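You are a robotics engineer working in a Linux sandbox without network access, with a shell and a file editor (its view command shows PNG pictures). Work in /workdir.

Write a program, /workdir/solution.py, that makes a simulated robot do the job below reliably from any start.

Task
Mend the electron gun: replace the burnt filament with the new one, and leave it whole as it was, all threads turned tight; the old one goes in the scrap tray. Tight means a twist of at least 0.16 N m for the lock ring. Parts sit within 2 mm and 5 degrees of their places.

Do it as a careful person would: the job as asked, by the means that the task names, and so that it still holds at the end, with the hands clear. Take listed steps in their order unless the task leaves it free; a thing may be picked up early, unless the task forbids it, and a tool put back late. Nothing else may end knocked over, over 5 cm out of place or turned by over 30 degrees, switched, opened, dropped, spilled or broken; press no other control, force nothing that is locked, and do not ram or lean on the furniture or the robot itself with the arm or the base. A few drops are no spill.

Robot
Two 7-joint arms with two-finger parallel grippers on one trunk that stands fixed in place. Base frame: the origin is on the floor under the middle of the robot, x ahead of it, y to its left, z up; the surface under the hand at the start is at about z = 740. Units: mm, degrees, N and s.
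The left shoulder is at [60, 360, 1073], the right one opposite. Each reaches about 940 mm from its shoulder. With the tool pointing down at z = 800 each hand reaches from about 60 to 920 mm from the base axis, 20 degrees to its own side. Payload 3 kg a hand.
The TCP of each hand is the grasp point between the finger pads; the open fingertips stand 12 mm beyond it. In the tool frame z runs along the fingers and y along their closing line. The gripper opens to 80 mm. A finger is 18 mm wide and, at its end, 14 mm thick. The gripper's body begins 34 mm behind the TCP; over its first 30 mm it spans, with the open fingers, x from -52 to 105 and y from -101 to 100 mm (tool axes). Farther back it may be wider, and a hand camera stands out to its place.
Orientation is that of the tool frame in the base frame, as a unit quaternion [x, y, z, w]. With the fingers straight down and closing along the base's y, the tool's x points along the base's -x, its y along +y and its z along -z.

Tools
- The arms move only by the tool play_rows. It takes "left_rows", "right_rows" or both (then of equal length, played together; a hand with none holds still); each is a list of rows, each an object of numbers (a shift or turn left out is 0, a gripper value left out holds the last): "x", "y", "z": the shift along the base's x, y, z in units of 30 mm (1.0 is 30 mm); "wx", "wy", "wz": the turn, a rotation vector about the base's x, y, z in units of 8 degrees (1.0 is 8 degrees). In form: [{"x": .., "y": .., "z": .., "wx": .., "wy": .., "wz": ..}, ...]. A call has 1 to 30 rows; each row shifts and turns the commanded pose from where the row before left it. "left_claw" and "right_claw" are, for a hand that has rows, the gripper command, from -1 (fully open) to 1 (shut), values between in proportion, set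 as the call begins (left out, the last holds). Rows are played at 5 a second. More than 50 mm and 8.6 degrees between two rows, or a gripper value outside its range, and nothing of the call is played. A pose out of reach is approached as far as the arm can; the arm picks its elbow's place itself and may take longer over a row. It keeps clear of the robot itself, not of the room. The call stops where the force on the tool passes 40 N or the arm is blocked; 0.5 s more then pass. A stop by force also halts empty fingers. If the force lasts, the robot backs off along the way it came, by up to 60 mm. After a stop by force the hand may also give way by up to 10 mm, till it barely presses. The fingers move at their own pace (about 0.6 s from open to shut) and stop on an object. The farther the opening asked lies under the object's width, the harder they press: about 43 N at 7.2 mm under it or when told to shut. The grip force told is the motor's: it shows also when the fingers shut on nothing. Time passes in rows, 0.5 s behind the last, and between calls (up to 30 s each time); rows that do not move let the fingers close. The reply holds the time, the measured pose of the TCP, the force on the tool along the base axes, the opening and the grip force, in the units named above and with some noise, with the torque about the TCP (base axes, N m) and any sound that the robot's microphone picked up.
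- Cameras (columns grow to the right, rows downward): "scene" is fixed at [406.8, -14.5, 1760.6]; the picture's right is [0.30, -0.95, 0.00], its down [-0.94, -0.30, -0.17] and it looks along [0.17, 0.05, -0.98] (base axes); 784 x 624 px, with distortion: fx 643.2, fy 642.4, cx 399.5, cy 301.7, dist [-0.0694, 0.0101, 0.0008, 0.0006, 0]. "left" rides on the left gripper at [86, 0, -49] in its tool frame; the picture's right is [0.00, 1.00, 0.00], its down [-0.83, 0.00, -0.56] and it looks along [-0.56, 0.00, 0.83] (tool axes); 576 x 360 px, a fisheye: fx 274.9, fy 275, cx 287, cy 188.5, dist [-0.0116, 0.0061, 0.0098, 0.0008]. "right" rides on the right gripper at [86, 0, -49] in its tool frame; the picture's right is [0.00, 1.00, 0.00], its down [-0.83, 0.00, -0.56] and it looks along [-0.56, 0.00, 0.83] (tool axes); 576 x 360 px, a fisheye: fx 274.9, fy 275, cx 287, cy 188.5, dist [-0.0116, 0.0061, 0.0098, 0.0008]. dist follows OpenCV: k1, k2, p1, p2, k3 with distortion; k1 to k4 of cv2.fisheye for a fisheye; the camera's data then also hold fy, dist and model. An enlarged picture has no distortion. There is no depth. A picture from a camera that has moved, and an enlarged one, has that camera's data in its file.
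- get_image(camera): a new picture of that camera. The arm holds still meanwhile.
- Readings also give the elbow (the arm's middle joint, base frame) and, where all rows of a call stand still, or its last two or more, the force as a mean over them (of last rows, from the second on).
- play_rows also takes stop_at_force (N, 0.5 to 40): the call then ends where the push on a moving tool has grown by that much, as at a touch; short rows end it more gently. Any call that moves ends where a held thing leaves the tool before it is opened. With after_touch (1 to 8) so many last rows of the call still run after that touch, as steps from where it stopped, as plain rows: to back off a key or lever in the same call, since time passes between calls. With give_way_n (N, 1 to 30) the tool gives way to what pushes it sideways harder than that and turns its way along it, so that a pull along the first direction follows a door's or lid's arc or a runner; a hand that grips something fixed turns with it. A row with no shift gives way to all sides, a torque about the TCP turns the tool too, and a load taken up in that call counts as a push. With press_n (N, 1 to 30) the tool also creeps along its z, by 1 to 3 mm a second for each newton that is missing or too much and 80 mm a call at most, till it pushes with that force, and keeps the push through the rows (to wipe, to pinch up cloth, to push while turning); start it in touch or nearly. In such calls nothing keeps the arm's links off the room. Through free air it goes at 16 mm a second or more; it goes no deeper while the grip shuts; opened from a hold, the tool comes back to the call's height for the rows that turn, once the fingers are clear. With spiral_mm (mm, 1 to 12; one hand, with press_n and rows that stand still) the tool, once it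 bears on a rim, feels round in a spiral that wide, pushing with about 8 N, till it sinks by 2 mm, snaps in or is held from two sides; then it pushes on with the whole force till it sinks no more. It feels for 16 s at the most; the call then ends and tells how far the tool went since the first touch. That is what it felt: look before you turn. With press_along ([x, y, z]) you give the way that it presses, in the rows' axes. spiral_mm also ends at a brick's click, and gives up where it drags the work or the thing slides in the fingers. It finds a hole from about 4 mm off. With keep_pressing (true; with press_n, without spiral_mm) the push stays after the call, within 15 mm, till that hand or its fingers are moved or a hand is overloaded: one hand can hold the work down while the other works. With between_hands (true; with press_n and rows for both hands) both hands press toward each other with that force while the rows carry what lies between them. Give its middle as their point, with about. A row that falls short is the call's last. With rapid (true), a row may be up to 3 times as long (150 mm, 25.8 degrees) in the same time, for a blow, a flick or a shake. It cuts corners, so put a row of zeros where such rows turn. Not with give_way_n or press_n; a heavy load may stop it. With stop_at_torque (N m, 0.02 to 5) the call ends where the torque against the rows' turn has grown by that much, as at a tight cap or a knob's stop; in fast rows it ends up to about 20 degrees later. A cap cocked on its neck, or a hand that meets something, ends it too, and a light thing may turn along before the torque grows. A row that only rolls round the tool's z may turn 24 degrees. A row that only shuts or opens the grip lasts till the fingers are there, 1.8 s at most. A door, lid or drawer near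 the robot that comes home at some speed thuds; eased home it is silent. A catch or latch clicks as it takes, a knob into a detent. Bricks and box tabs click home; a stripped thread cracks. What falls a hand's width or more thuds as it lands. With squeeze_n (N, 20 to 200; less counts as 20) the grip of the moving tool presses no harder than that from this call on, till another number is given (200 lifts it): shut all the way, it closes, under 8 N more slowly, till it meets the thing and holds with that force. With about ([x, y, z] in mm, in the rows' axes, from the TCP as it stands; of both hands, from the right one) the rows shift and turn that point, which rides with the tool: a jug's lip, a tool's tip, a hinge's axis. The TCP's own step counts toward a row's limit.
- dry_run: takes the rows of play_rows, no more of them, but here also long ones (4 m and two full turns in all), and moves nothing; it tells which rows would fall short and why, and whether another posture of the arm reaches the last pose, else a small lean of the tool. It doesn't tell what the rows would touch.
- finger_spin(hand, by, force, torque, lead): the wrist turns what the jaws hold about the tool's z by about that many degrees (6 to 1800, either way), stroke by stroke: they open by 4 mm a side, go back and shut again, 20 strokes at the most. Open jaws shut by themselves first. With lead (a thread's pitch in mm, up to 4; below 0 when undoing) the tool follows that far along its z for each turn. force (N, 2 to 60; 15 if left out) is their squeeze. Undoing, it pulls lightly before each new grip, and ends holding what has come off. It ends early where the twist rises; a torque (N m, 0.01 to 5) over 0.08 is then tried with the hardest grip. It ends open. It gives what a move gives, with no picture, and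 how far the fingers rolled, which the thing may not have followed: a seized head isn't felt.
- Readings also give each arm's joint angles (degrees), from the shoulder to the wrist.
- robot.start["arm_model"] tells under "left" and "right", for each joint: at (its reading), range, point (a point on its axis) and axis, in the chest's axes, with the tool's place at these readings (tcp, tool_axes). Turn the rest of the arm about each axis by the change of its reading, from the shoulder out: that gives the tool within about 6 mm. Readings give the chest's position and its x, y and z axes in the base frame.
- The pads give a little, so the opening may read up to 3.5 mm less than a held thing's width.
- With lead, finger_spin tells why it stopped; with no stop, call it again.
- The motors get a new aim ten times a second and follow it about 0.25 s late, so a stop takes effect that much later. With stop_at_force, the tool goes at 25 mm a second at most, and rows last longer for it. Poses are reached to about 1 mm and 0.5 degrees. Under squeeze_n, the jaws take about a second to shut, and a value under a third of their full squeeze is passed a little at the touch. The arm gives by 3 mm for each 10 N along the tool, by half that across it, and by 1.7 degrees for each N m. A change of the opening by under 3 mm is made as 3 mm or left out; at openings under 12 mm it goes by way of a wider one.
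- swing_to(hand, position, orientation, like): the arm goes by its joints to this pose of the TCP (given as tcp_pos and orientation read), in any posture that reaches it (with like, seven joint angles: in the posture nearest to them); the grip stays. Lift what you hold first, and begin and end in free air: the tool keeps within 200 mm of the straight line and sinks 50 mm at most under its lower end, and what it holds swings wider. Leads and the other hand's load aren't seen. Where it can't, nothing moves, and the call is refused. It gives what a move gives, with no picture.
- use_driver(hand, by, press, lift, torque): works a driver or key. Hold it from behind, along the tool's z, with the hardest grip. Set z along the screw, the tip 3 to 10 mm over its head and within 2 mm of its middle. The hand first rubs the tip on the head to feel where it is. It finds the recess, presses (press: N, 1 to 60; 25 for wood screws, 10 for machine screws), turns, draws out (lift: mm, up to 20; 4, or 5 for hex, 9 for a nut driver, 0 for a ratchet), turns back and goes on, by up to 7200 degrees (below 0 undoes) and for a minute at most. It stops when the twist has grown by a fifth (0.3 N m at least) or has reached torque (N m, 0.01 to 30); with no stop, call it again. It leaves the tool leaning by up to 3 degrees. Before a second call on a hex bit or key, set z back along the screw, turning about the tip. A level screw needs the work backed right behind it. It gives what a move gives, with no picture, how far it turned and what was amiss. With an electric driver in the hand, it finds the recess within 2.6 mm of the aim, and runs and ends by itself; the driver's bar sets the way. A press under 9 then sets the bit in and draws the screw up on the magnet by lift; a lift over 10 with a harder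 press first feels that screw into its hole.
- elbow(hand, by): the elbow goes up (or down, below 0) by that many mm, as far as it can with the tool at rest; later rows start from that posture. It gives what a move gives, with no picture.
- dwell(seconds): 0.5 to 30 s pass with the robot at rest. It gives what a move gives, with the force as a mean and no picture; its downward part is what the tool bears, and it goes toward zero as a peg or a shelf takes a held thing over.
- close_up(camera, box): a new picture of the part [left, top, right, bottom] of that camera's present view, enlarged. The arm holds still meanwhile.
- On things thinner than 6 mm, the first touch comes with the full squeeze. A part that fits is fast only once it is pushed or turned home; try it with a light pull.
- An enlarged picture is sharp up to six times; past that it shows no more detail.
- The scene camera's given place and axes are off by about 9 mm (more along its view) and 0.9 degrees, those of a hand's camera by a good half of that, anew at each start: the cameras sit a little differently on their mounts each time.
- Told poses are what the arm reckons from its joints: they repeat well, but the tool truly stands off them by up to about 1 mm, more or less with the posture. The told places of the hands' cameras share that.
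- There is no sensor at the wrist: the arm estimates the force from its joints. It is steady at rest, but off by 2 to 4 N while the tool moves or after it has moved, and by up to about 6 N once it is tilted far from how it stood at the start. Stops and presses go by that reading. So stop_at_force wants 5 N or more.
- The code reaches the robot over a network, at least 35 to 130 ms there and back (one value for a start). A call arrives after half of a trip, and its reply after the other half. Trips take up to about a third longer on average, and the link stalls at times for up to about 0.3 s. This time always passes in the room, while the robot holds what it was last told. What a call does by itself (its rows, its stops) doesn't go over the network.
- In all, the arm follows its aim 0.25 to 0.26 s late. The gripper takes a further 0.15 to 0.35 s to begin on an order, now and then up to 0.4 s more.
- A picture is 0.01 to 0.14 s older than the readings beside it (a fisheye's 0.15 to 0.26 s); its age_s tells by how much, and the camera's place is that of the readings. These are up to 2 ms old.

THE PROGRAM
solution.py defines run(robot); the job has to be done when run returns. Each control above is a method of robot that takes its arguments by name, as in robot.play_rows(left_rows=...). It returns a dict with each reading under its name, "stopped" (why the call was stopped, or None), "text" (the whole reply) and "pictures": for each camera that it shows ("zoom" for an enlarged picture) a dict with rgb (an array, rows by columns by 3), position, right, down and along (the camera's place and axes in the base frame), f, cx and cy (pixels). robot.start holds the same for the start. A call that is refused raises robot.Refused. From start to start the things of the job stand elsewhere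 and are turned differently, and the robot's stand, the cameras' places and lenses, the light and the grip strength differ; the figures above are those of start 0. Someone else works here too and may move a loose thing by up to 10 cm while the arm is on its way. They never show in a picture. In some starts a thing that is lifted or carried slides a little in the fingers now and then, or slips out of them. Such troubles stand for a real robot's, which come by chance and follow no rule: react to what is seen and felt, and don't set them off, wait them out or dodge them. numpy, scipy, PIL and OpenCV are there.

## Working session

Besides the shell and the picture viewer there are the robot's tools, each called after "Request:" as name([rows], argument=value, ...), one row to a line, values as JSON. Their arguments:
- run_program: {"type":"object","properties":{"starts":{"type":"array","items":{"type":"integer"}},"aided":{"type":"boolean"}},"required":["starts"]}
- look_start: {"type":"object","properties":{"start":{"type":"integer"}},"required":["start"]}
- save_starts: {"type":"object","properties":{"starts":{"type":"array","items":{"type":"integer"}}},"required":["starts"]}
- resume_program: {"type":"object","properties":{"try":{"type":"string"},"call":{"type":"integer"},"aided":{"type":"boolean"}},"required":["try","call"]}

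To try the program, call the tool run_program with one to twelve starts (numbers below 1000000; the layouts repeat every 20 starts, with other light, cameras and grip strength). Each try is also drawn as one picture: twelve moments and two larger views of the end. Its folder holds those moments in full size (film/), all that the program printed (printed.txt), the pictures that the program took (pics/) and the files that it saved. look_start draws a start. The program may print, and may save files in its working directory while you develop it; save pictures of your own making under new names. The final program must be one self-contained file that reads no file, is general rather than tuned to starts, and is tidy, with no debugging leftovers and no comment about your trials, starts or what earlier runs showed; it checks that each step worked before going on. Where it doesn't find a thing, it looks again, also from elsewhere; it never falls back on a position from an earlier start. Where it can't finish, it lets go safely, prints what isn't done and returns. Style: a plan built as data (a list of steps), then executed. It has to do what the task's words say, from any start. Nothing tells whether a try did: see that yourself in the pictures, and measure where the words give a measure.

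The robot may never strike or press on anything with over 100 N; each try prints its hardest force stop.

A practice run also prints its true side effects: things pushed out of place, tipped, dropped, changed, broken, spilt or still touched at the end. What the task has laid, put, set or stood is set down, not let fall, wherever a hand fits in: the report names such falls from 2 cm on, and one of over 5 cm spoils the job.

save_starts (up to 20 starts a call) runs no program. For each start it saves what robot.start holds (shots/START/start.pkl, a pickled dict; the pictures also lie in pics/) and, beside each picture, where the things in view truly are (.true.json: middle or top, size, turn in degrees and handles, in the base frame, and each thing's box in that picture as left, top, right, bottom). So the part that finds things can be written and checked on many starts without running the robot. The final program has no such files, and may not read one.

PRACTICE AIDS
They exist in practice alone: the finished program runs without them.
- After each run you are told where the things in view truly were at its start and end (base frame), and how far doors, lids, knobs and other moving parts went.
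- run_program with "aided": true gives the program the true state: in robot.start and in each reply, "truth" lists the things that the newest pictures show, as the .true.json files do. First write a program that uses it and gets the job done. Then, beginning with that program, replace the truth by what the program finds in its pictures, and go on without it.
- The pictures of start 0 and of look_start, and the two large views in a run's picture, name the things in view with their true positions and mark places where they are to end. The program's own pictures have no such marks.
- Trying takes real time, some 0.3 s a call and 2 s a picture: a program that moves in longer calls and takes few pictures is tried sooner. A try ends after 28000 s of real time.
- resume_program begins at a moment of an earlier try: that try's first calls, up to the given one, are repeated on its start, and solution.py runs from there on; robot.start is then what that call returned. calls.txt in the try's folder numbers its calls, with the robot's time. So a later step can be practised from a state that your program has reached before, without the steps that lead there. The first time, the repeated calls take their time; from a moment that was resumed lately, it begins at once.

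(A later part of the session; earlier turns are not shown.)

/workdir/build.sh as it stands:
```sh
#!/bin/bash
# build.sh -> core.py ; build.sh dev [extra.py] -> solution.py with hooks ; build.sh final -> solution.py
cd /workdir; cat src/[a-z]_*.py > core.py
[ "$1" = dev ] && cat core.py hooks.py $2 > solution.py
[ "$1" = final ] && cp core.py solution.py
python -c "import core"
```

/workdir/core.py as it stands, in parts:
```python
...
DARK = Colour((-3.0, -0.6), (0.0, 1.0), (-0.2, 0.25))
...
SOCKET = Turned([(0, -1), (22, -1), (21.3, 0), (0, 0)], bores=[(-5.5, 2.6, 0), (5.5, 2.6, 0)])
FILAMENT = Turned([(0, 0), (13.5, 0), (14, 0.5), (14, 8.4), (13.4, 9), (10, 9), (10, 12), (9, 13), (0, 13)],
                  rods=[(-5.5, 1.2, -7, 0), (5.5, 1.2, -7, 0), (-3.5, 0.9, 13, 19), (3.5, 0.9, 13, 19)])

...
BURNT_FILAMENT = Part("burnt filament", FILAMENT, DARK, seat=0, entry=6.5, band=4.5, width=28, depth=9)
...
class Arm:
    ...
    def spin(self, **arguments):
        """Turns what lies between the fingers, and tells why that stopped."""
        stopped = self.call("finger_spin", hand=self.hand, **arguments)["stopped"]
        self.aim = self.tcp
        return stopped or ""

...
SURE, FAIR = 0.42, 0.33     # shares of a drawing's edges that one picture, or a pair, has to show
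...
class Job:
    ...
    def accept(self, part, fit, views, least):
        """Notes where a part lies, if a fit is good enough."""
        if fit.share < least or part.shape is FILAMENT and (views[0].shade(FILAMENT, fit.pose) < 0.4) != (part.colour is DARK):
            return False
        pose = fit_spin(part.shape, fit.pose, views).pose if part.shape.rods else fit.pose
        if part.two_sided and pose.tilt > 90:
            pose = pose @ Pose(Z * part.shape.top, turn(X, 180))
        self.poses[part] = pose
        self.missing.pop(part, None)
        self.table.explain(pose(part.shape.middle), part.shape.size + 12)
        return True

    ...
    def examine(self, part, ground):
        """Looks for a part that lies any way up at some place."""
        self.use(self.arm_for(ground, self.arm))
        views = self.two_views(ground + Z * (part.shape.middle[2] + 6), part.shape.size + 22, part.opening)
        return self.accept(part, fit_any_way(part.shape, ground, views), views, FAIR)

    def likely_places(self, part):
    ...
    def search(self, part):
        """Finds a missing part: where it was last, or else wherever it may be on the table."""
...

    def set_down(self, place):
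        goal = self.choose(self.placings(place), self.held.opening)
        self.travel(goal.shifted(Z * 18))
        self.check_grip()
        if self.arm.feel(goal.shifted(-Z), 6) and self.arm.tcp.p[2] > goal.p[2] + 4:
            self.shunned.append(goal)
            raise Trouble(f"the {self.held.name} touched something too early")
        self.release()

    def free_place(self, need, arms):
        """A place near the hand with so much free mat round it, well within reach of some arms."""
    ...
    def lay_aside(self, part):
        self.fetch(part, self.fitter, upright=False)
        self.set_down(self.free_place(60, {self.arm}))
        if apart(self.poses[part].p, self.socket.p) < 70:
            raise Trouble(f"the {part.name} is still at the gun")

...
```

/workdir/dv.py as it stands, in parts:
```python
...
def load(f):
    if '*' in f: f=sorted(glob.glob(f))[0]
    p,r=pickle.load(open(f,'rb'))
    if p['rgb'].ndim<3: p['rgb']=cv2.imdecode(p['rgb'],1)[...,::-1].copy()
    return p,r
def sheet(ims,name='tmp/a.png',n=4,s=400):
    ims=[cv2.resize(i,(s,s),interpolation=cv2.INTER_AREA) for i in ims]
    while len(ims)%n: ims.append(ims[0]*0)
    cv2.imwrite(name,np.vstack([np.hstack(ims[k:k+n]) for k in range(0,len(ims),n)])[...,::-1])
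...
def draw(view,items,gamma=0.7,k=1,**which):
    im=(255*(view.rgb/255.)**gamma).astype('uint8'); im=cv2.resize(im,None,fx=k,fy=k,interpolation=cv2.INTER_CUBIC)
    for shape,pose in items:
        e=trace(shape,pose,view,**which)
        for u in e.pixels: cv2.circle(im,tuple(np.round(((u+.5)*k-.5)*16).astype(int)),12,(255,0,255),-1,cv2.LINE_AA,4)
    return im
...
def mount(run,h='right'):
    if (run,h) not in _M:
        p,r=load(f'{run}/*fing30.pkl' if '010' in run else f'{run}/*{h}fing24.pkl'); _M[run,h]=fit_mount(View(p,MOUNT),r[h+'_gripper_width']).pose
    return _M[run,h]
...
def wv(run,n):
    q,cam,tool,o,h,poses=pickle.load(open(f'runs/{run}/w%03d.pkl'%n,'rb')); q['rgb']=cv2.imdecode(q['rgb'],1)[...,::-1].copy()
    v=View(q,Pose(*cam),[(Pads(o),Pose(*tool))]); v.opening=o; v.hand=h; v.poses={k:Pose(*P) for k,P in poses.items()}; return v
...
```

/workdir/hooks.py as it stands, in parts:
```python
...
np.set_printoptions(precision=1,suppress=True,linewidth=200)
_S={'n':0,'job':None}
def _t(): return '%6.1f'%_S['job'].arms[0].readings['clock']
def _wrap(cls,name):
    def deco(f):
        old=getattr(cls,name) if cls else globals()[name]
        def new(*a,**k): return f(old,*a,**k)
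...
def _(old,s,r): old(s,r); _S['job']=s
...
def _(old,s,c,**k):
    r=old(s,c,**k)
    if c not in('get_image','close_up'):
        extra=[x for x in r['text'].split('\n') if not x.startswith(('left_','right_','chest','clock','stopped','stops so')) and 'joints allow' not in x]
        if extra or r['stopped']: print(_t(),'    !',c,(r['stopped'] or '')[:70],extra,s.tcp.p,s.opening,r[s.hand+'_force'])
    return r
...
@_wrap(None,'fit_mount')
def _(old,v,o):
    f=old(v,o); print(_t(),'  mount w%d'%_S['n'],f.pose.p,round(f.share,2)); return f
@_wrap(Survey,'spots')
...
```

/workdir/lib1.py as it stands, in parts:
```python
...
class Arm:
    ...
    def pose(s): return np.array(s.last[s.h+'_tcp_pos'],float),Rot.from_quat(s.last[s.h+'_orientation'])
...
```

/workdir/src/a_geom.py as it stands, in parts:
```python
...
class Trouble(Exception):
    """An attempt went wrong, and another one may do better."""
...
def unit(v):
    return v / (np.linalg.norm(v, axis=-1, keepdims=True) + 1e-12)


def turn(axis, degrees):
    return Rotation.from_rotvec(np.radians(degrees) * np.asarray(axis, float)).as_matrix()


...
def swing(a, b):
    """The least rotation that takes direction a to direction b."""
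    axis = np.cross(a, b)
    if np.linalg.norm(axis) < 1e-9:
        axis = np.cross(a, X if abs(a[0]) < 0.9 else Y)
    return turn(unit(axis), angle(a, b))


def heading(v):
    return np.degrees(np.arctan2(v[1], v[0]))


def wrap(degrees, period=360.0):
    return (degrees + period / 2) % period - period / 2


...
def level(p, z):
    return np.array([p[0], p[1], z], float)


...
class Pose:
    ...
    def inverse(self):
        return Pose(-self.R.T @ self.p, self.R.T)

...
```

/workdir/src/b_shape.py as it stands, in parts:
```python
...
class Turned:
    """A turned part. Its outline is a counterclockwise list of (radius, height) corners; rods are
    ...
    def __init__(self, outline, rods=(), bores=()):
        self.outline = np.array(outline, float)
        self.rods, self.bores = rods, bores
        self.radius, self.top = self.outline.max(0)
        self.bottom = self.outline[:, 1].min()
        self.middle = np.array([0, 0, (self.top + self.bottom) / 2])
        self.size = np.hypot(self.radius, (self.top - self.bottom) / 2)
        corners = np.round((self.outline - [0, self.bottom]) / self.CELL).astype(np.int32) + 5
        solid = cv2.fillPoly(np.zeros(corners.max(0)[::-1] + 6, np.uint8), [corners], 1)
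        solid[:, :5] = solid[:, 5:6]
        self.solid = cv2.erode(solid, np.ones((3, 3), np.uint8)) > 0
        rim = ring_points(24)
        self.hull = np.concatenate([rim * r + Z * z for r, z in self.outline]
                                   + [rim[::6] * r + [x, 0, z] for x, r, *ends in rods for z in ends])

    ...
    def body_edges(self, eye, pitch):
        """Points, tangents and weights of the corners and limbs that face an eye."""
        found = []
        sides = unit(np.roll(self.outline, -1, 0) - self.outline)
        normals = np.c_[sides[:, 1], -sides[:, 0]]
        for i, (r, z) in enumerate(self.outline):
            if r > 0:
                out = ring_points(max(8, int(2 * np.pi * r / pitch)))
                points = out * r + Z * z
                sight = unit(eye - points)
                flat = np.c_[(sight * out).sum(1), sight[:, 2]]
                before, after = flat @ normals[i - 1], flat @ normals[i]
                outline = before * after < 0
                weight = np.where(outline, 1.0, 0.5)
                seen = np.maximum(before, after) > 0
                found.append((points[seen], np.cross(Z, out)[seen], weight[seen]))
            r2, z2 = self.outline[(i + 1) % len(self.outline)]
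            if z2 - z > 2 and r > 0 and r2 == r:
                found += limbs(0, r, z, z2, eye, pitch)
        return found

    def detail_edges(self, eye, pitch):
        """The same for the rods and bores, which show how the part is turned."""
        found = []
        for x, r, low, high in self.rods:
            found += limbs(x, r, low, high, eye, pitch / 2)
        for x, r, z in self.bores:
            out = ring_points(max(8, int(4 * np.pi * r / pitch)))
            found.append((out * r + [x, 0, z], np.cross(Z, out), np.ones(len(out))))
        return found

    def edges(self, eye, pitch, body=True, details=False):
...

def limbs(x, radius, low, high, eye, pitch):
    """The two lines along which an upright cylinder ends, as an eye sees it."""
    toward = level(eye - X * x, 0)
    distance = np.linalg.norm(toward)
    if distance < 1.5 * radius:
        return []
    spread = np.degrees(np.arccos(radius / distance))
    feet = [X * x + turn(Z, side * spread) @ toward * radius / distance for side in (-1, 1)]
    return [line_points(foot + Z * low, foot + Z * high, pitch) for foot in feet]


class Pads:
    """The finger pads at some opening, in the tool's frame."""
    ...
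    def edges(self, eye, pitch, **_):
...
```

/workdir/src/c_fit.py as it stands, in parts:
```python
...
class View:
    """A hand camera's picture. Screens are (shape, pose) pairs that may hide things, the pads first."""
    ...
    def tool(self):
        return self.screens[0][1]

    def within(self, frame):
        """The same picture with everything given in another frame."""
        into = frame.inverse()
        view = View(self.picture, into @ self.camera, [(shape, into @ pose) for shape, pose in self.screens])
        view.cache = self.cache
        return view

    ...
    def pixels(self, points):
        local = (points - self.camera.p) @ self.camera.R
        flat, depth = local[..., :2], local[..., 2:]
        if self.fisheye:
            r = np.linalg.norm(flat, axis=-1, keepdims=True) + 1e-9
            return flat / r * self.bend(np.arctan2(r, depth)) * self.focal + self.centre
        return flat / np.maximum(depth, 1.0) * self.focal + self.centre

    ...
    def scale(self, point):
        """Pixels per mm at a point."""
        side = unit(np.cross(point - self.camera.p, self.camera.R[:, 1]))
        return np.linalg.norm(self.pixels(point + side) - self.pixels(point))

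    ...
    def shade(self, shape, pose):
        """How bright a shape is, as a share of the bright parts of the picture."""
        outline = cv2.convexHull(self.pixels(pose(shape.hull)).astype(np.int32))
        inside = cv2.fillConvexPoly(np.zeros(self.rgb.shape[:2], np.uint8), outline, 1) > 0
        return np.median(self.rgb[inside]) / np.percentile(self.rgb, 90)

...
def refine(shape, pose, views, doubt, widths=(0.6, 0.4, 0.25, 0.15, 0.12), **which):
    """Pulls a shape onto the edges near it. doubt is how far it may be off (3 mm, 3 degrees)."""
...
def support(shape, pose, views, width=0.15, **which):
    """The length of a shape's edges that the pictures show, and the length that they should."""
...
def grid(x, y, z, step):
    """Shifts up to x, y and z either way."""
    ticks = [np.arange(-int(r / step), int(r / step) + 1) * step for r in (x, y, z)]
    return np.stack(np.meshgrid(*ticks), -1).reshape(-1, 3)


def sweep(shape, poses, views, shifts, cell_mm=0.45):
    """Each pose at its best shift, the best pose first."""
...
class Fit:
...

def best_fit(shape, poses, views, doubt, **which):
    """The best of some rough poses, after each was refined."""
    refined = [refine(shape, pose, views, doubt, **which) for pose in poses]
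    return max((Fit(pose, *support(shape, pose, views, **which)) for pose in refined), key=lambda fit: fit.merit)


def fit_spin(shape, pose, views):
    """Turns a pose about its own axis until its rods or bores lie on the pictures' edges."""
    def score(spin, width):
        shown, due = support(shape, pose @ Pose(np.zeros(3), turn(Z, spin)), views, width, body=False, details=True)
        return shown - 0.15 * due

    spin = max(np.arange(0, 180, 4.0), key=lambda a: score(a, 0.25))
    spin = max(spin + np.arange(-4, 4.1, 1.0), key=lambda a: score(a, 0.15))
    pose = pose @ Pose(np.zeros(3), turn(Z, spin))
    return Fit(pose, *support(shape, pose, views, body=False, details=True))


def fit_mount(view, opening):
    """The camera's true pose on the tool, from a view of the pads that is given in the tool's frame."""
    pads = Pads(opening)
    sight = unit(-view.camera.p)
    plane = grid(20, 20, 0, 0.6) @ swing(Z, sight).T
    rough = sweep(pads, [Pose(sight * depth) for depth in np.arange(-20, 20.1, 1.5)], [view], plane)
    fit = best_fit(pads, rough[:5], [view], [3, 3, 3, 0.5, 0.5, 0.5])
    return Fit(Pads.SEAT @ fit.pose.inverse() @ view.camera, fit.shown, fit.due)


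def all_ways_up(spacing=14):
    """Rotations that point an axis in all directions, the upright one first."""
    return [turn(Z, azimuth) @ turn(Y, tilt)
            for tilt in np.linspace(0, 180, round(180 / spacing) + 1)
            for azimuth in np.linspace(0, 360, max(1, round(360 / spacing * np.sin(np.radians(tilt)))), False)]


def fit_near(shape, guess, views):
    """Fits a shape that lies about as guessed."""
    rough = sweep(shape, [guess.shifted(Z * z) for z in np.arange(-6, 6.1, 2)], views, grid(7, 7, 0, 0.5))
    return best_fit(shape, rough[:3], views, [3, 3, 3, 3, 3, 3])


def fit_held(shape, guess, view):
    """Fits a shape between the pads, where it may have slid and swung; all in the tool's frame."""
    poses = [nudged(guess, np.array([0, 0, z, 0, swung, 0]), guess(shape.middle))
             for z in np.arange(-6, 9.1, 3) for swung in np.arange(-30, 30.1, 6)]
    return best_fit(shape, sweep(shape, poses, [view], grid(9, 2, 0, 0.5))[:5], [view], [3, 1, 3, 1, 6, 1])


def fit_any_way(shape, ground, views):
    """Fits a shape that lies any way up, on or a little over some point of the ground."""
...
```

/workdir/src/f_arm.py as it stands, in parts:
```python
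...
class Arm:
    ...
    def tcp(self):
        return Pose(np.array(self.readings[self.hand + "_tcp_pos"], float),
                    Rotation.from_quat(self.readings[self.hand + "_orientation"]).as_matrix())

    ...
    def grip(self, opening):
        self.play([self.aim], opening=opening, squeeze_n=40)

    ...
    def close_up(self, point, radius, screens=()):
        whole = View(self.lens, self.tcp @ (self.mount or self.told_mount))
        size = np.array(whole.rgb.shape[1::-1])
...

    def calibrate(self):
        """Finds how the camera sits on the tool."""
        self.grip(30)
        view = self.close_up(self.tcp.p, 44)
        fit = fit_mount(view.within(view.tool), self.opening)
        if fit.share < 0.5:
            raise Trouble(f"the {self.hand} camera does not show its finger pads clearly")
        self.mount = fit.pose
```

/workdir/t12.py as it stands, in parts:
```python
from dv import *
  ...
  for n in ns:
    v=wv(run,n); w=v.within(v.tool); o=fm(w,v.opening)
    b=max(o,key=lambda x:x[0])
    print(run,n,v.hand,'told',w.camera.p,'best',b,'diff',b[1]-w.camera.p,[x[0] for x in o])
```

View /workdir/tmp/a.png

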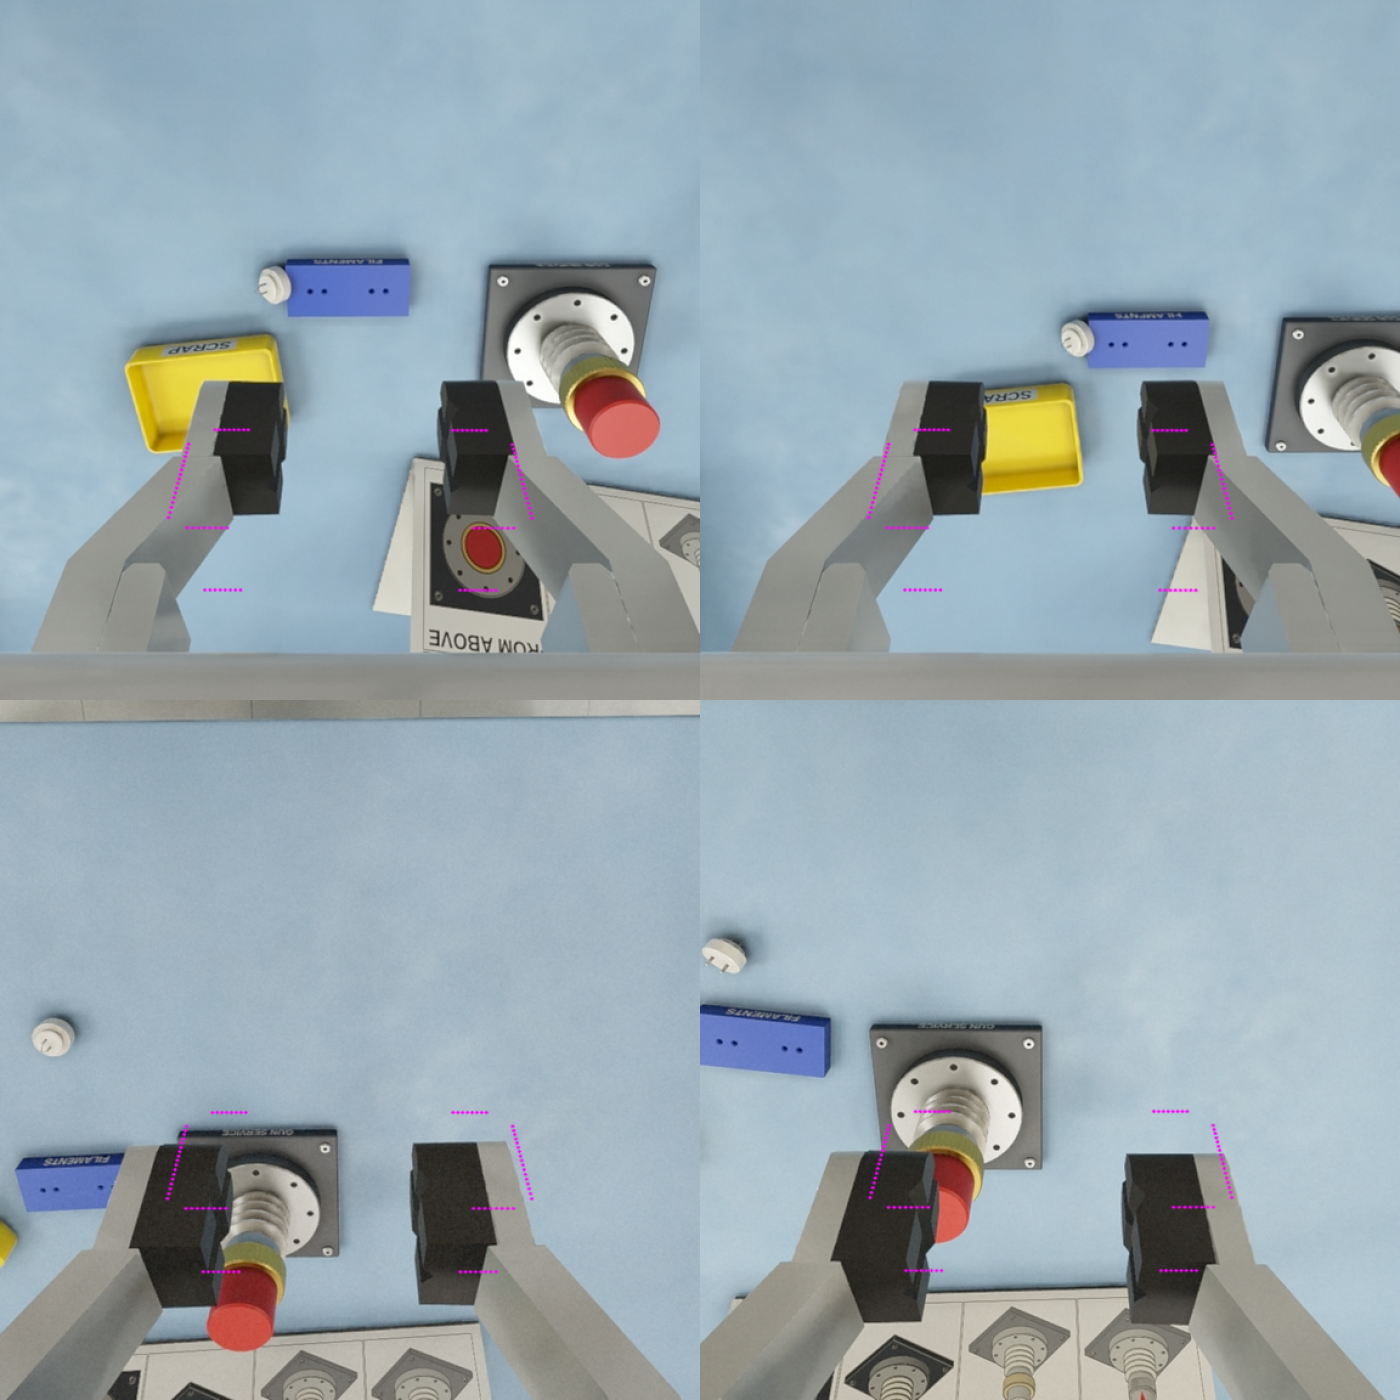

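```bash
cd /workdir; sed -i 's/w=v.within(v.tool); o=fm/w=v.within(v.tool); w.screens=[]; o=fm/; s/\[x\[0\] for x in o\]/[float(x[0]) for x in o]/' t12.py; python t12.py
```

```text
013_start62 1 left told [ 85.7   -0.33 -48.7 ] best (np.float64(0.66), array([ 83.83,   3.26, -36.6 ])) diff [-1.88  3.59 12.1 ] [0.66, 0.66, 0.4, 0.38, 0.36, 0.22, 0.66, 0.53, 0.53, 0.48, 0.15, 0.36]
013_start62 4 right told [ 86.2   0.3 -48.8] best (np.float64(0.75), array([ 77.86,  -4.99, -47.69])) diff [-8.34 -5.29  1.11] [0.74, 0.74, 0.53, 0.75, 0.41, 0.74, 0.35, 0.2, 0.35, 0.37, 0.35, 0.36]
014_start60 1 left told [ 85.9   0.4 -48.8] best (np.float64(0.67), array([ 87.87,   3.74, -41.99])) diff [1.97 3.34 6.81] [0.67, 0.67, 0.67, 0.47, 0.5, 0.46, 0.46, 0.47, 0.46, 0.46, 0.67, 0.45]
014_start60 4 right told [ 86.1  -0.2 -48.8] best (np.float64(0.72), array([ 84.55,   0.62, -44.66])) diff [-1.55  0.82  4.14] [0.72, 0.72, 0.72, 0.51, 0.72, 0.51, 0.72, 0.51, 0.51, 0.51, 0.38, 0.11]
014_start67 1 left told [ 86.3    0.25 -49.  ] best (np.float64(0.67), array([ 79.89,   0.13, -42.6 ])) diff [-6.41 -0.11  6.4 ] [0.67, 0.67, 0.67, 0.67, 0.46, 0.41, 0.37, 0.38, 0.46, 0.38, 0.38, 0.4]
014_start67 4 right told [ 84.1   0.1 -45.9] best (np.float64(0.7), array([ 90.23,  -2.05, -60.99])) diff [  6.13  -2.15 -15.09] [0.7, 0.7, 0.7, 0.7, 0.7, 0.7, 0.7, 0.31, 0.39, 0.31, 0.39, 0.39]
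014_start67 7 right told [ 84.1   0.1 -45.9] best (np.float64(0.73), array([ 90.24,  -2.09, -61.  ])) diff [  6.14  -2.19 -15.1 ] [0.73, 0.73, 0.73, 0.58, 0.58, 0.73, 0.37, 0.73, 0.73, 0.37, 0.58, 0.73]
014_start64 1 left told [ 86.3   -0.13 -48.9 ] best (np.float64(0.71), array([ 90.48,   4.73, -46.14])) diff [4.18 4.86 2.76] [0.71, 0.71, 0.71, 0.46, 0.71, 0.42, 0.41, 0.51, 0.42, 0.4, 0.42, 0.71]
014_start64 4 right told [ 86.   -0.2 -48.9] best (np.float64(0.77), array([ 85.07,  -1.32, -46.45])) diff [-0.93 -1.12  2.45] [0.77, 0.77, 0.77, 0.77, 0.77, 0.43, 0.77, 0.43, 0.43, 0.39, 0.77, 0.41]
014_start71 1 left told [ 85.8   -0.07 -48.97] best (np.float64(0.71), array([ 87.45,  -1.8 , -48.72])) diff [ 1.64 -1.73  0.25] [0.71, 0.71, 0.71, 0.71, 0.54, 0.54, 0.71, 0.54, 0.54, 0.71, 0.37, 0.37]
014_start71 4 right told [ 86.1   -0.03 -48.87] best (np.float64(0.75), array([ 80.93,   3.92, -42.13])) diff [-5.18  3.95  6.74] [0.75, 0.75, 0.75, 0.75, 0.55, 0.34, 0.55, 0.75, 0.34, 0.18, 0.33, 0.32]
```

```bash
cd /workdir; cat > t13.py <<'E'
from dv import *
ims=[]
for run,n in (('014_start60',36),('014_start60',37),('014_start60',38),('014_start60',39),('013_start62',32),('014_start60',40)):
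    v=wv(run,n); im=v.rgb[100:476,100:476]; ims.append((255*(im/255.)**1.2).astype('uint8'))
sheet(ims,n=3,s=520)
E
python t13.py
```

```text
(no output)
```

View /workdir/tmp/a.png

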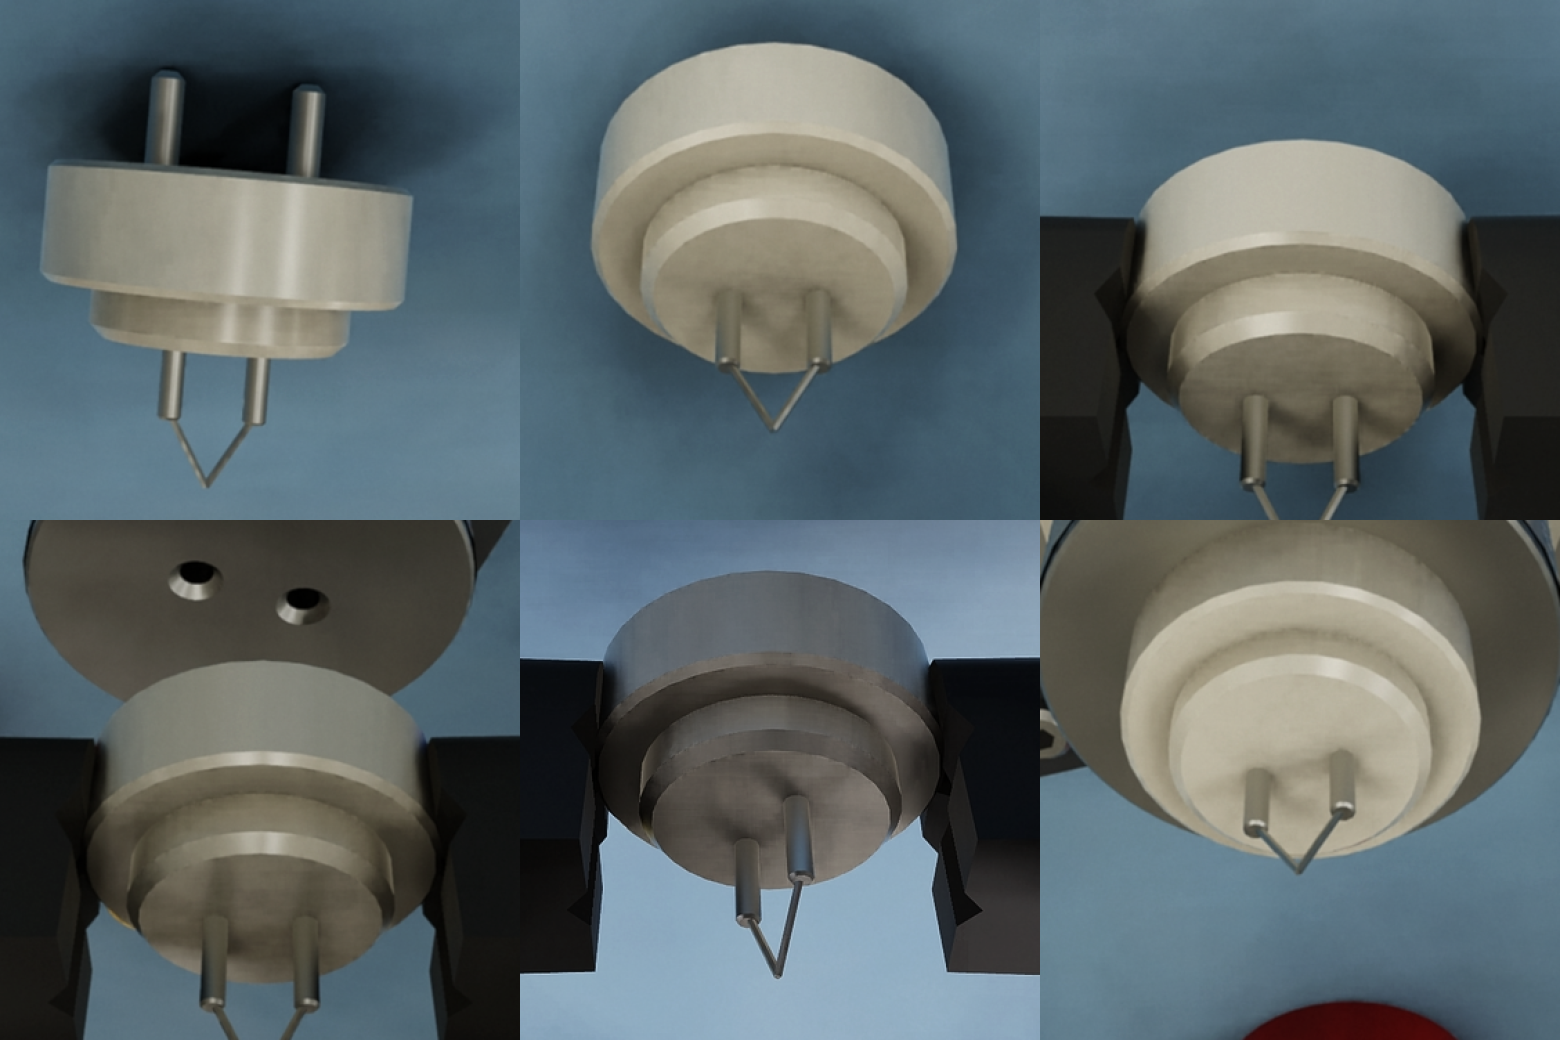

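```bash
cd /workdir; python - <<'E'
import re
def sub(f,a,b):
    s=open(f).read(); assert s.count(a)==1,(f,a,s.count(a)); open(f,'w').write(s.replace(a,b))
f='src/b_shape.py'
sub(f,"""        self.rods, self.bores = rods, bores
""","""        self.rods = [(X * x, Turned([(0, low), (r, low), (r, high), (0, high)])) for x, r, low, high in rods]
        self.bores = bores
""")
sub(f,"""        for x, r, low, high in self.rods:
            found += limbs(x, r, low, high, eye, pitch / 2)
""","""        for place, rod in self.rods:
            found += [(points + place, *rest) for points, *rest in rod.body_edges(eye - place, pitch / 2)]
""")
sub(f,"found += limbs(0, r, z, z2, eye, pitch)","found += limbs(r, z, z2, eye, pitch)")
sub(f,"def limbs(x, radius,","def limbs(radius,")
sub(f,"toward = level(eye - X * x, 0)","toward = level(eye, 0)")
sub(f,"feet = [X * x + turn(Z","feet = [turn(Z")
f='src/c_fit.py'
s=open(f).read()
a=s.index('def fit_spin'); b=s.index('def all_ways_up')
s=s[:a]+'''def fit_spin(shape, pose, views):
    """Turns a pose about its own axis until its rods or bores lie on the pictures' edges."""
    own = [view.within(pose) for view in views]
    which = dict(body=False, details=True)
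    starts = [Pose(np.zeros(3), turn(Z, spin)) for spin in range(0, 180, 10)]
    fits = [refine(shape, start, own, [0.3, 0.3, 0.3, 0.01, 0.01, 15], (0.3, 0.2, 0.12), **which) for start in starts]
    fit = best_of(shape, fits, own, **which)
    return Fit(pose @ Pose(np.zeros(3), turn(Z, heading(fit.pose.R[:, 0]))), fit.shown, fit.due)


def fit_mount(picture, mount, opening):
    """The camera's true pose on the tool, from a picture of the pads and the pose that it should have."""
    pads, views = Pads(opening), [View(picture, mount)]
    sight = unit(-mount.p)
    plane = grid(24, 24, 0, 0.6) @ swing(Z, sight).T
    rough = sweep(pads, [Pose(sight * depth) for depth in np.arange(-36, 36.1, 1.5)], views, plane)
    fit = best_fit(pads, rough[:8], views, [3, 3, 3, 0.5, 0.5, 0.5])
    return Fit(Pads.SEAT @ fit.pose.inverse() @ mount, fit.shown, fit.due)


'''+s[b:]
open(f,'w').write(s)
sub(f,'''def best_fit(shape, poses, views, doubt, **which):
    """The best of some rough poses, after each was refined."""
    refined = [refine(shape, pose, views, doubt, **which) for pose in poses]
    return max((Fit(pose, *support(shape, pose, views, **which)) for pose in refined), key=lambda fit: fit.merit)
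''','''def best_of(shape, poses, views, **which):
    return max((Fit(pose, *support(shape, pose, views, **which)) for pose in poses), key=lambda fit: fit.merit)


def best_fit(shape, poses, views, doubt):
    """The best of some rough poses, after each was refined."""
    return best_of(shape, [refine(shape, pose, views, doubt) for pose in poses], views)
''')
f='src/f_arm.py'
s=open(f).read()
a=s.index('    def calibrate')
s=s[:a]+'''    def calibrate(self):
        """Finds how the camera sits on the tool; what two openings of the fingers tell has to agree."""
        fits = []
        for opening in (44, 30):
            self.grip(opening)
            view = self.close_up(self.tcp.p, opening / 2 + 29)
            fits.append(fit_mount(view.picture, view.tool.inverse() @ view.camera, self.opening))
        if min(fit.share for fit in fits) < 0.5 or np.linalg.norm(fits[0].pose.p - fits[1].pose.p) > 2:
            raise Trouble(f"the {self.hand} camera does not show its finger pads clearly")
        self.mount = fits[1].pose

'''
open(f,'w').write(s)
sub('hooks.py',"def _(old,v,o):\n    f=old(v,o);","def _(old,*a):\n    f=old(*a);")
E
./build.sh; cat > t14.py <<'E'
from dv import *
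import time
def held(run,n):
    v=wv(run,n); w=v.within(v.tool); g=Pose(np.array([0,0,13.5]),turn(X,180)); f=fit_held(FILAMENT,g,w); t=time.time(); s=fit_spin(FILAMENT,f.pose,[w]); print(run,n,'held %.2f spin %.1f share %.2f'%(f.share,heading(s.pose.R[:,0])%180,s.share),round(time.time()-t,2))
def world(run,n,name):
    v=wv(run,n); f=fit_near(FILAMENT,v.poses[name],[v]); s=fit_spin(FILAMENT,f.pose,[v]); print(run,n,name,'%.2f tilt %.0f spin %.1f share %.2f'%(f.share,f.pose.tilt,heading(s.pose.R[:,0])%180,s.share), 'tiltdir+90 %.0f'%((heading(f.pose.axis)+90)%180))
import re
for run in ('013_start62','014_start60','014_start71'):
    for l in open(f'runs/{run}/printed.txt'):
        m=re.search(r'(held|saw) w(\d+) (x1 )?(\w+ filament)',l)
        if m and m[1]=='held' and 'True' in l: held(run,int(m[2]))
        elif m and m[1]=='saw': world(run,int(m[2]),m[4])
        m=re.search(r'socket w(\d+) \[(.*)\]',l)
        if m:
            vs=[wv(run,int(m[1])-k) for k in (0,1)]; p=np.array(m[2].split(),float); s=fit_spin(SOCKET,Pose(p),vs); print('socket',heading(s.pose.R[:,0]),s.share,l.strip())
E
python t14.py
```

```text
013_start62 20 burnt filament 0.70 tilt 0 spin 85.9 share 0.65 tiltdir+90 76
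013_start62 21 burnt filament 0.71 tilt 0 spin 91.7 share 0.71 tiltdir+90 117
013_start62 22 held 0.74 spin 30.5 share 0.69 0.28
013_start62 24 held 0.65 spin 31.1 share 0.69 0.21
013_start62 26 burnt filament 0.72 tilt 0 spin 178.7 share 0.68 tiltdir+90 8
socket 90.08693907553359 0.8215870076741566 314.0   socket w29 [620.  100.1 824.4] spin 90.1 share 0.69
013_start62 30 new filament 0.80 tilt 0 spin 154.6 share 0.59 tiltdir+90 62
013_start62 31 new filament 0.74 tilt 0 spin 151.8 share 0.62 tiltdir+90 40
013_start62 32 held 0.65 spin 30.6 share 0.52 0.18
013_start62 33 held 0.62 spin 30.4 share 0.55 0.18
013_start62 34 new filament 0.62 tilt 0 spin 89.7 share 0.64 tiltdir+90 29
014_start60 20 burnt filament 0.67 tilt 0 spin 85.7 share 0.61 tiltdir+90 167
014_start60 21 burnt filament 0.65 tilt 0 spin 91.2 share 0.67 tiltdir+90 102
014_start60 22 held 0.67 spin 29.5 share 0.64 0.19
014_start60 24 burnt filament 0.67 tilt 0 spin 150.4 share 0.65 tiltdir+90 32
socket 89.84765971924591 0.845284144863257 256.0   socket w27 [620.   99.4 824.3] spin 89.8 share 0.46
014_start60 31 new filament 0.78 tilt 144 spin 57.9 share 0.52 tiltdir+90 57
014_start60 33 new filament 0.79 tilt 90 spin 59.6 share 0.57 tiltdir+90 60
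014_start60 34 new filament 0.75 tilt 90 spin 59.8 share 0.39 tiltdir+90 60
014_start60 36 new filament 0.71 tilt 30 spin 65.3 share 0.58 tiltdir+90 50
014_start60 37 new filament 0.73 tilt 30 spin 66.0 share 0.37 tiltdir+90 51
014_start60 38 held 0.64 spin 109.7 share 0.43 0.18
014_start60 39 held 0.63 spin 108.1 share 0.43 0.18
014_start60 40 new filament 0.57 tilt 0 spin 98.5 share 0.47 tiltdir+90 30
014_start71 20 burnt filament 0.54 tilt 0 spin 85.0 share 0.56 tiltdir+90 152
014_start71 21 burnt filament 0.59 tilt 0 spin 90.8 share 0.64 tiltdir+90 105
014_start71 22 held 0.63 spin 29.9 share 0.61 0.2
014_start71 24 burnt filament 0.61 tilt 0 spin 148.3 share 0.63 tiltdir+90 57
socket 89.74079293713442 0.7178330808144839 283.9   socket w27 [669.4 101.2 824.6] spin 89.8 share 0.49
014_start71 28 new filament 0.71 tilt 0 spin 90.7 share 0.58 tiltdir+90 42
014_start71 29 new filament 0.66 tilt 0 spin 93.7 share 0.54 tiltdir+90 68
014_start71 30 held 0.56 spin 149.4 share 0.46 0.21
014_start71 31 held 0.58 spin 149.2 share 0.51 0.2
014_start71 32 new filament 0.53 tilt 0 spin 90.6 share 0.54 tiltdir+90 65
```

```bash
cd /workdir; cat > t13.py <<'E'
from dv import *
ims=[]
def crop(v,P):
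    k=5; im=draw(v,[(FILAMENT,P)],gamma=0.9,k=k,body=False,details=True,pitch=0.5); c=(v.pixels(P(Z*16))*k).astype(int); r=int(v.scale(P(Z*16))*k*7.5)
    ims.append(im[max(c[1]-r,0):c[1]+r,c[0]-r:c[0]+r])
for run,n,sp in (('014_start60',38,90),('014_start60',39,90),('013_start62',32,30),('013_start62',22,30)):
    v=wv(run,n); w=v.within(v.tool); g=Pose(np.array([0,0,13.5]),turn(X,180)); P=fit_held(FILAMENT,g,w).pose
    P=min((P@Pose(np.zeros(3),turn(Z,a)) for a in np.arange(0,180,.5)),key=lambda Q:abs(wrap(heading(Q.R[:,0])-sp,180))); crop(w,P)
for run,n,nm,sp in (('014_start60',37,'new filament',51),('014_start60',20,'burnt filament',90)):
    v=wv(run,n); P=fit_near(FILAMENT,v.poses[nm],[v]).pose
    P=min((P@Pose(np.zeros(3),turn(Z,a)) for a in np.arange(0,180,.5)),key=lambda Q:abs(wrap(heading(Q.R[:,0])-sp,180))); crop(v,P)
sheet(ims,n=3,s=500)
E
python t13.py
```

```text
(no output)
```

View /workdir/tmp/a.png

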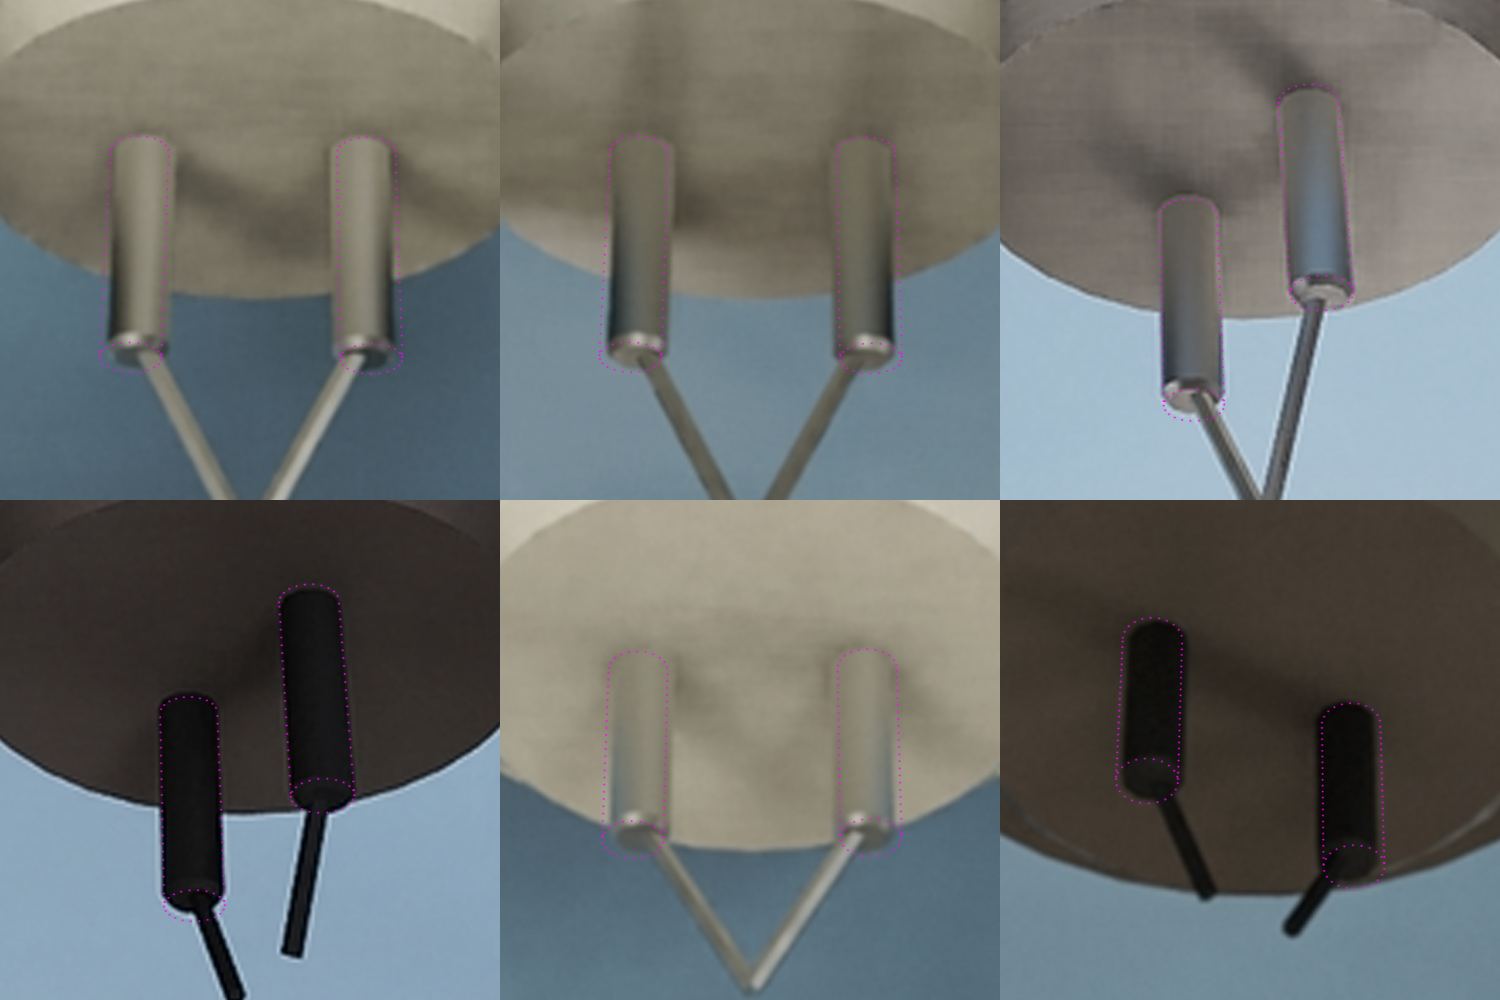

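```bash
cd /workdir; cat > t15.py <<'E'
from dv import *
import core,re,itertools
data=[]
def held(run,n,t):
    v=wv(run,n); w=v.within(v.tool); g=Pose(np.array([0,0,13.5]),turn(X,180)); data.append((f'{run[-2:]}h{n}',fit_held(FILAMENT,g,w).pose,w,t))
def world(run,n,name,t):
    v=wv(run,n); data.append((f'{run[-2:]}w{n}',fit_near(FILAMENT,v.poses[name],[v]).pose,v,t))
N,B='new filament','burnt filament'
for run in ('013_start62','014_start60','014_start71'): world(run,20,B,90); world(run,21,B,90); held(run,22,30)
held('013_start62',32,30); held('013_start62',33,30); world('013_start62',34,N,90)
for n,t in ((31,57),(33,60),(34,60),(36,51),(37,51),(40,90)): world('014_start60',n,N,t)
held('014_start60',38,90); held('014_start60',39,90); held('014_start71',30,150); held('014_start71',31,150);  world('014_start71',28,N,97); world('014_start71',29,N,97); world('014_start71',32,N,93)
pickle.dump(data,open('tmp/spin.pkl','wb'))
E
python t15.py; cat > t16.py <<'E'
from dv import *
import core
data=pickle.load(open('tmp/spin.pkl','rb'))
print(' '*22,' '.join('%5s'%d[0] for d in data))
def fs(shape,pose,views,width,widths):
    own=[v.within(pose) for v in views]; which=dict(body=False,details=True)
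    fits=[refine(shape,Pose(np.zeros(3),turn(Z,s)),own,[.3,.3,.3,.01,.01,15],widths,**which) for s in range(0,180,10)]
    f=best_of(shape,fits,own,width=width,**which); return heading((pose.R@f.pose.R)[:,0])
for x,r,top,lw,width,widths in [(3.5,.9,18.8,1,.15,(.3,.2,.12)),(3.4,.9,18.8,1,.15,(.3,.2,.12)),(3.4,.9,18.8,1,.25,(.3,.25,.2)),(3.4,.9,18.8,.3,.25,(.3,.25,.2)),(3.3,.9,18.8,.3,.25,(.3,.25,.2)),(3.4,.9,18.8,.3,.15,(.3,.2,.15)),(3.5,.9,18.8,.3,.25,(.3,.25,.2))]:
    S=Turned(FILAMENT.outline,rods=[(-5.5, 1.2, -7, 0), (5.5, 1.2, -7, 0), (-x,r,13,top), (x,r,13,top)])
    old=S.detail_edges
    def de(eye,pitch,old=old): return [(p,t,w*(1 if len(t) and abs(t[0,2])>.9 else 1/lw)) for p,t,w in old(eye,pitch)]
    S.detail_edges=de
    print('%-22s'%str((x,top,lw,width)),' '.join('%5.0f'%wrap(fs(S,P,[v],width,widths)-t,180) for _,P,v,t in data))
E
python t16.py
```

```text
                       62w20 62w21 62h22 60w20 60w21 60h22 71w20 71w21 71h22 62h32 62h33 62w34 60w31 60w33 60w34 60w36 60w37 60w40 60h38 60h39 71h30 71h31 71w28 71w29 71w32
(3.5, 18.8, 1, 0.15)      -4     2     0    -4     1    -1    -5     1    -0     1     0    -0     1    -0    -0    13    16     8    20    18    -0    -1    -6    -3    -2
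(3.4, 18.8, 1, 0.15)      -2     1     2    -2     1     0    -3     0     1     2     2    -1     1    -0    -0    -4   -12     0    12   -10    -1    -2    -3    -2    -1
(3.4, 18.8, 1, 0.25)      -1     1     2    -2     0     0    -2     0     1     2     1    -1     1    -0    -0    -4    -6    -0     1    -1    -1    -2    -4    -2    -1
(3.4, 18.8, 0.3, 0.25)    -1     1     2    -2     0     0    -2     0     1     2     1    -1     1    -0    -0    14    -7    -1     0     1    -1    -2    -4    -2    -2
(3.3, 18.8, 0.3, 0.25)     0     0     3    -1    -0     1    -1    -0     2     3     3    -2     1    -0    -0    13    -4    -1     0     3    -2    -3    -1    -1    -0
(3.4, 18.8, 0.3, 0.15)    -1     1     2    -2     0     0    -2     0     1     2     1    -1     1    -0    -0    15    -7    -1   -10     1    -1    -2    -4    -2    -1
(3.5, 18.8, 0.3, 0.25)    -2     1     1    -2     1    -0    -3     0     0     1     0    -0     1    -0    -0    16    -6    -0     8    12    -1    -2    -7    -4    -2
```

```bash
cd /workdir; cat > sub.py <<'E'
def sub(f,a,b):
    f=f if '.' in f else __import__('glob').glob(f'/workdir/src/{f}_*.py')[0]
    s=open(f).read(); assert s.count(a)==1,(f,a,s.count(a)); open(f,'w').write(s.replace(a,b))
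E
python - <<'E'
from sub import sub
sub('d',"(-3.5, 0.9, 13, 19), (3.5, 0.9, 13, 19)","(-3.4, 0.9, 13, 18.8), (3.4, 0.9, 13, 18.8)")
sub('c',"(0.3, 0.2, 0.12), **which) for start","(0.3, 0.25, 0.2), **which) for start")
sub('c',"best_of(shape, fits, own, **which)","best_of(shape, fits, own, width=0.25, **which)")
sub('g',"""        if fit.share < least or part.shape is FILAMENT and (views[0].shade(FILAMENT, fit.pose) < 0.4) != (part.colour is DARK):
            return False
""","""        if fit.share < least:
            return False
""")
sub('g',"""        return self.accept(part, fit_any_way(part.shape, ground, views), views, FAIR)
""","""        fit = fit_any_way(part.shape, ground, views)
        dark = np.mean([view.shade(part.shape, fit.pose) for view in views]) < 0.5
        if part.shape is FILAMENT and dark != (part is BURNT_FILAMENT):
            return False
        return self.accept(part, fit, views, FAIR)
""")
sub('g',"def set_down(self, place):","def set_down(self, place, leeway=4.0):")
sub('g',"goal.p[2] + 4:","goal.p[2] + leeway:")
sub('g',"""                    self.set_down(self.free_place(60, {self.arm}))
                return""","""                    self.set_down(self.free_place(60, {self.arm}), leeway=20)
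                return""")
sub('hooks.py',"_S={'n':0,'job':None}","""_S={'n':0,'job':None}
import builtins as _b
def print(*a):
    with open('log.txt','a') as f: _b.print(*a,file=f)
    if isinstance(a[0],str) and a[0].startswith(('Trying','Not done','While','INJ')): _b.print(_t(),*[str(x)[:160] for x in a])""")
E
./build.sh dev
```

```text
(no output)
```

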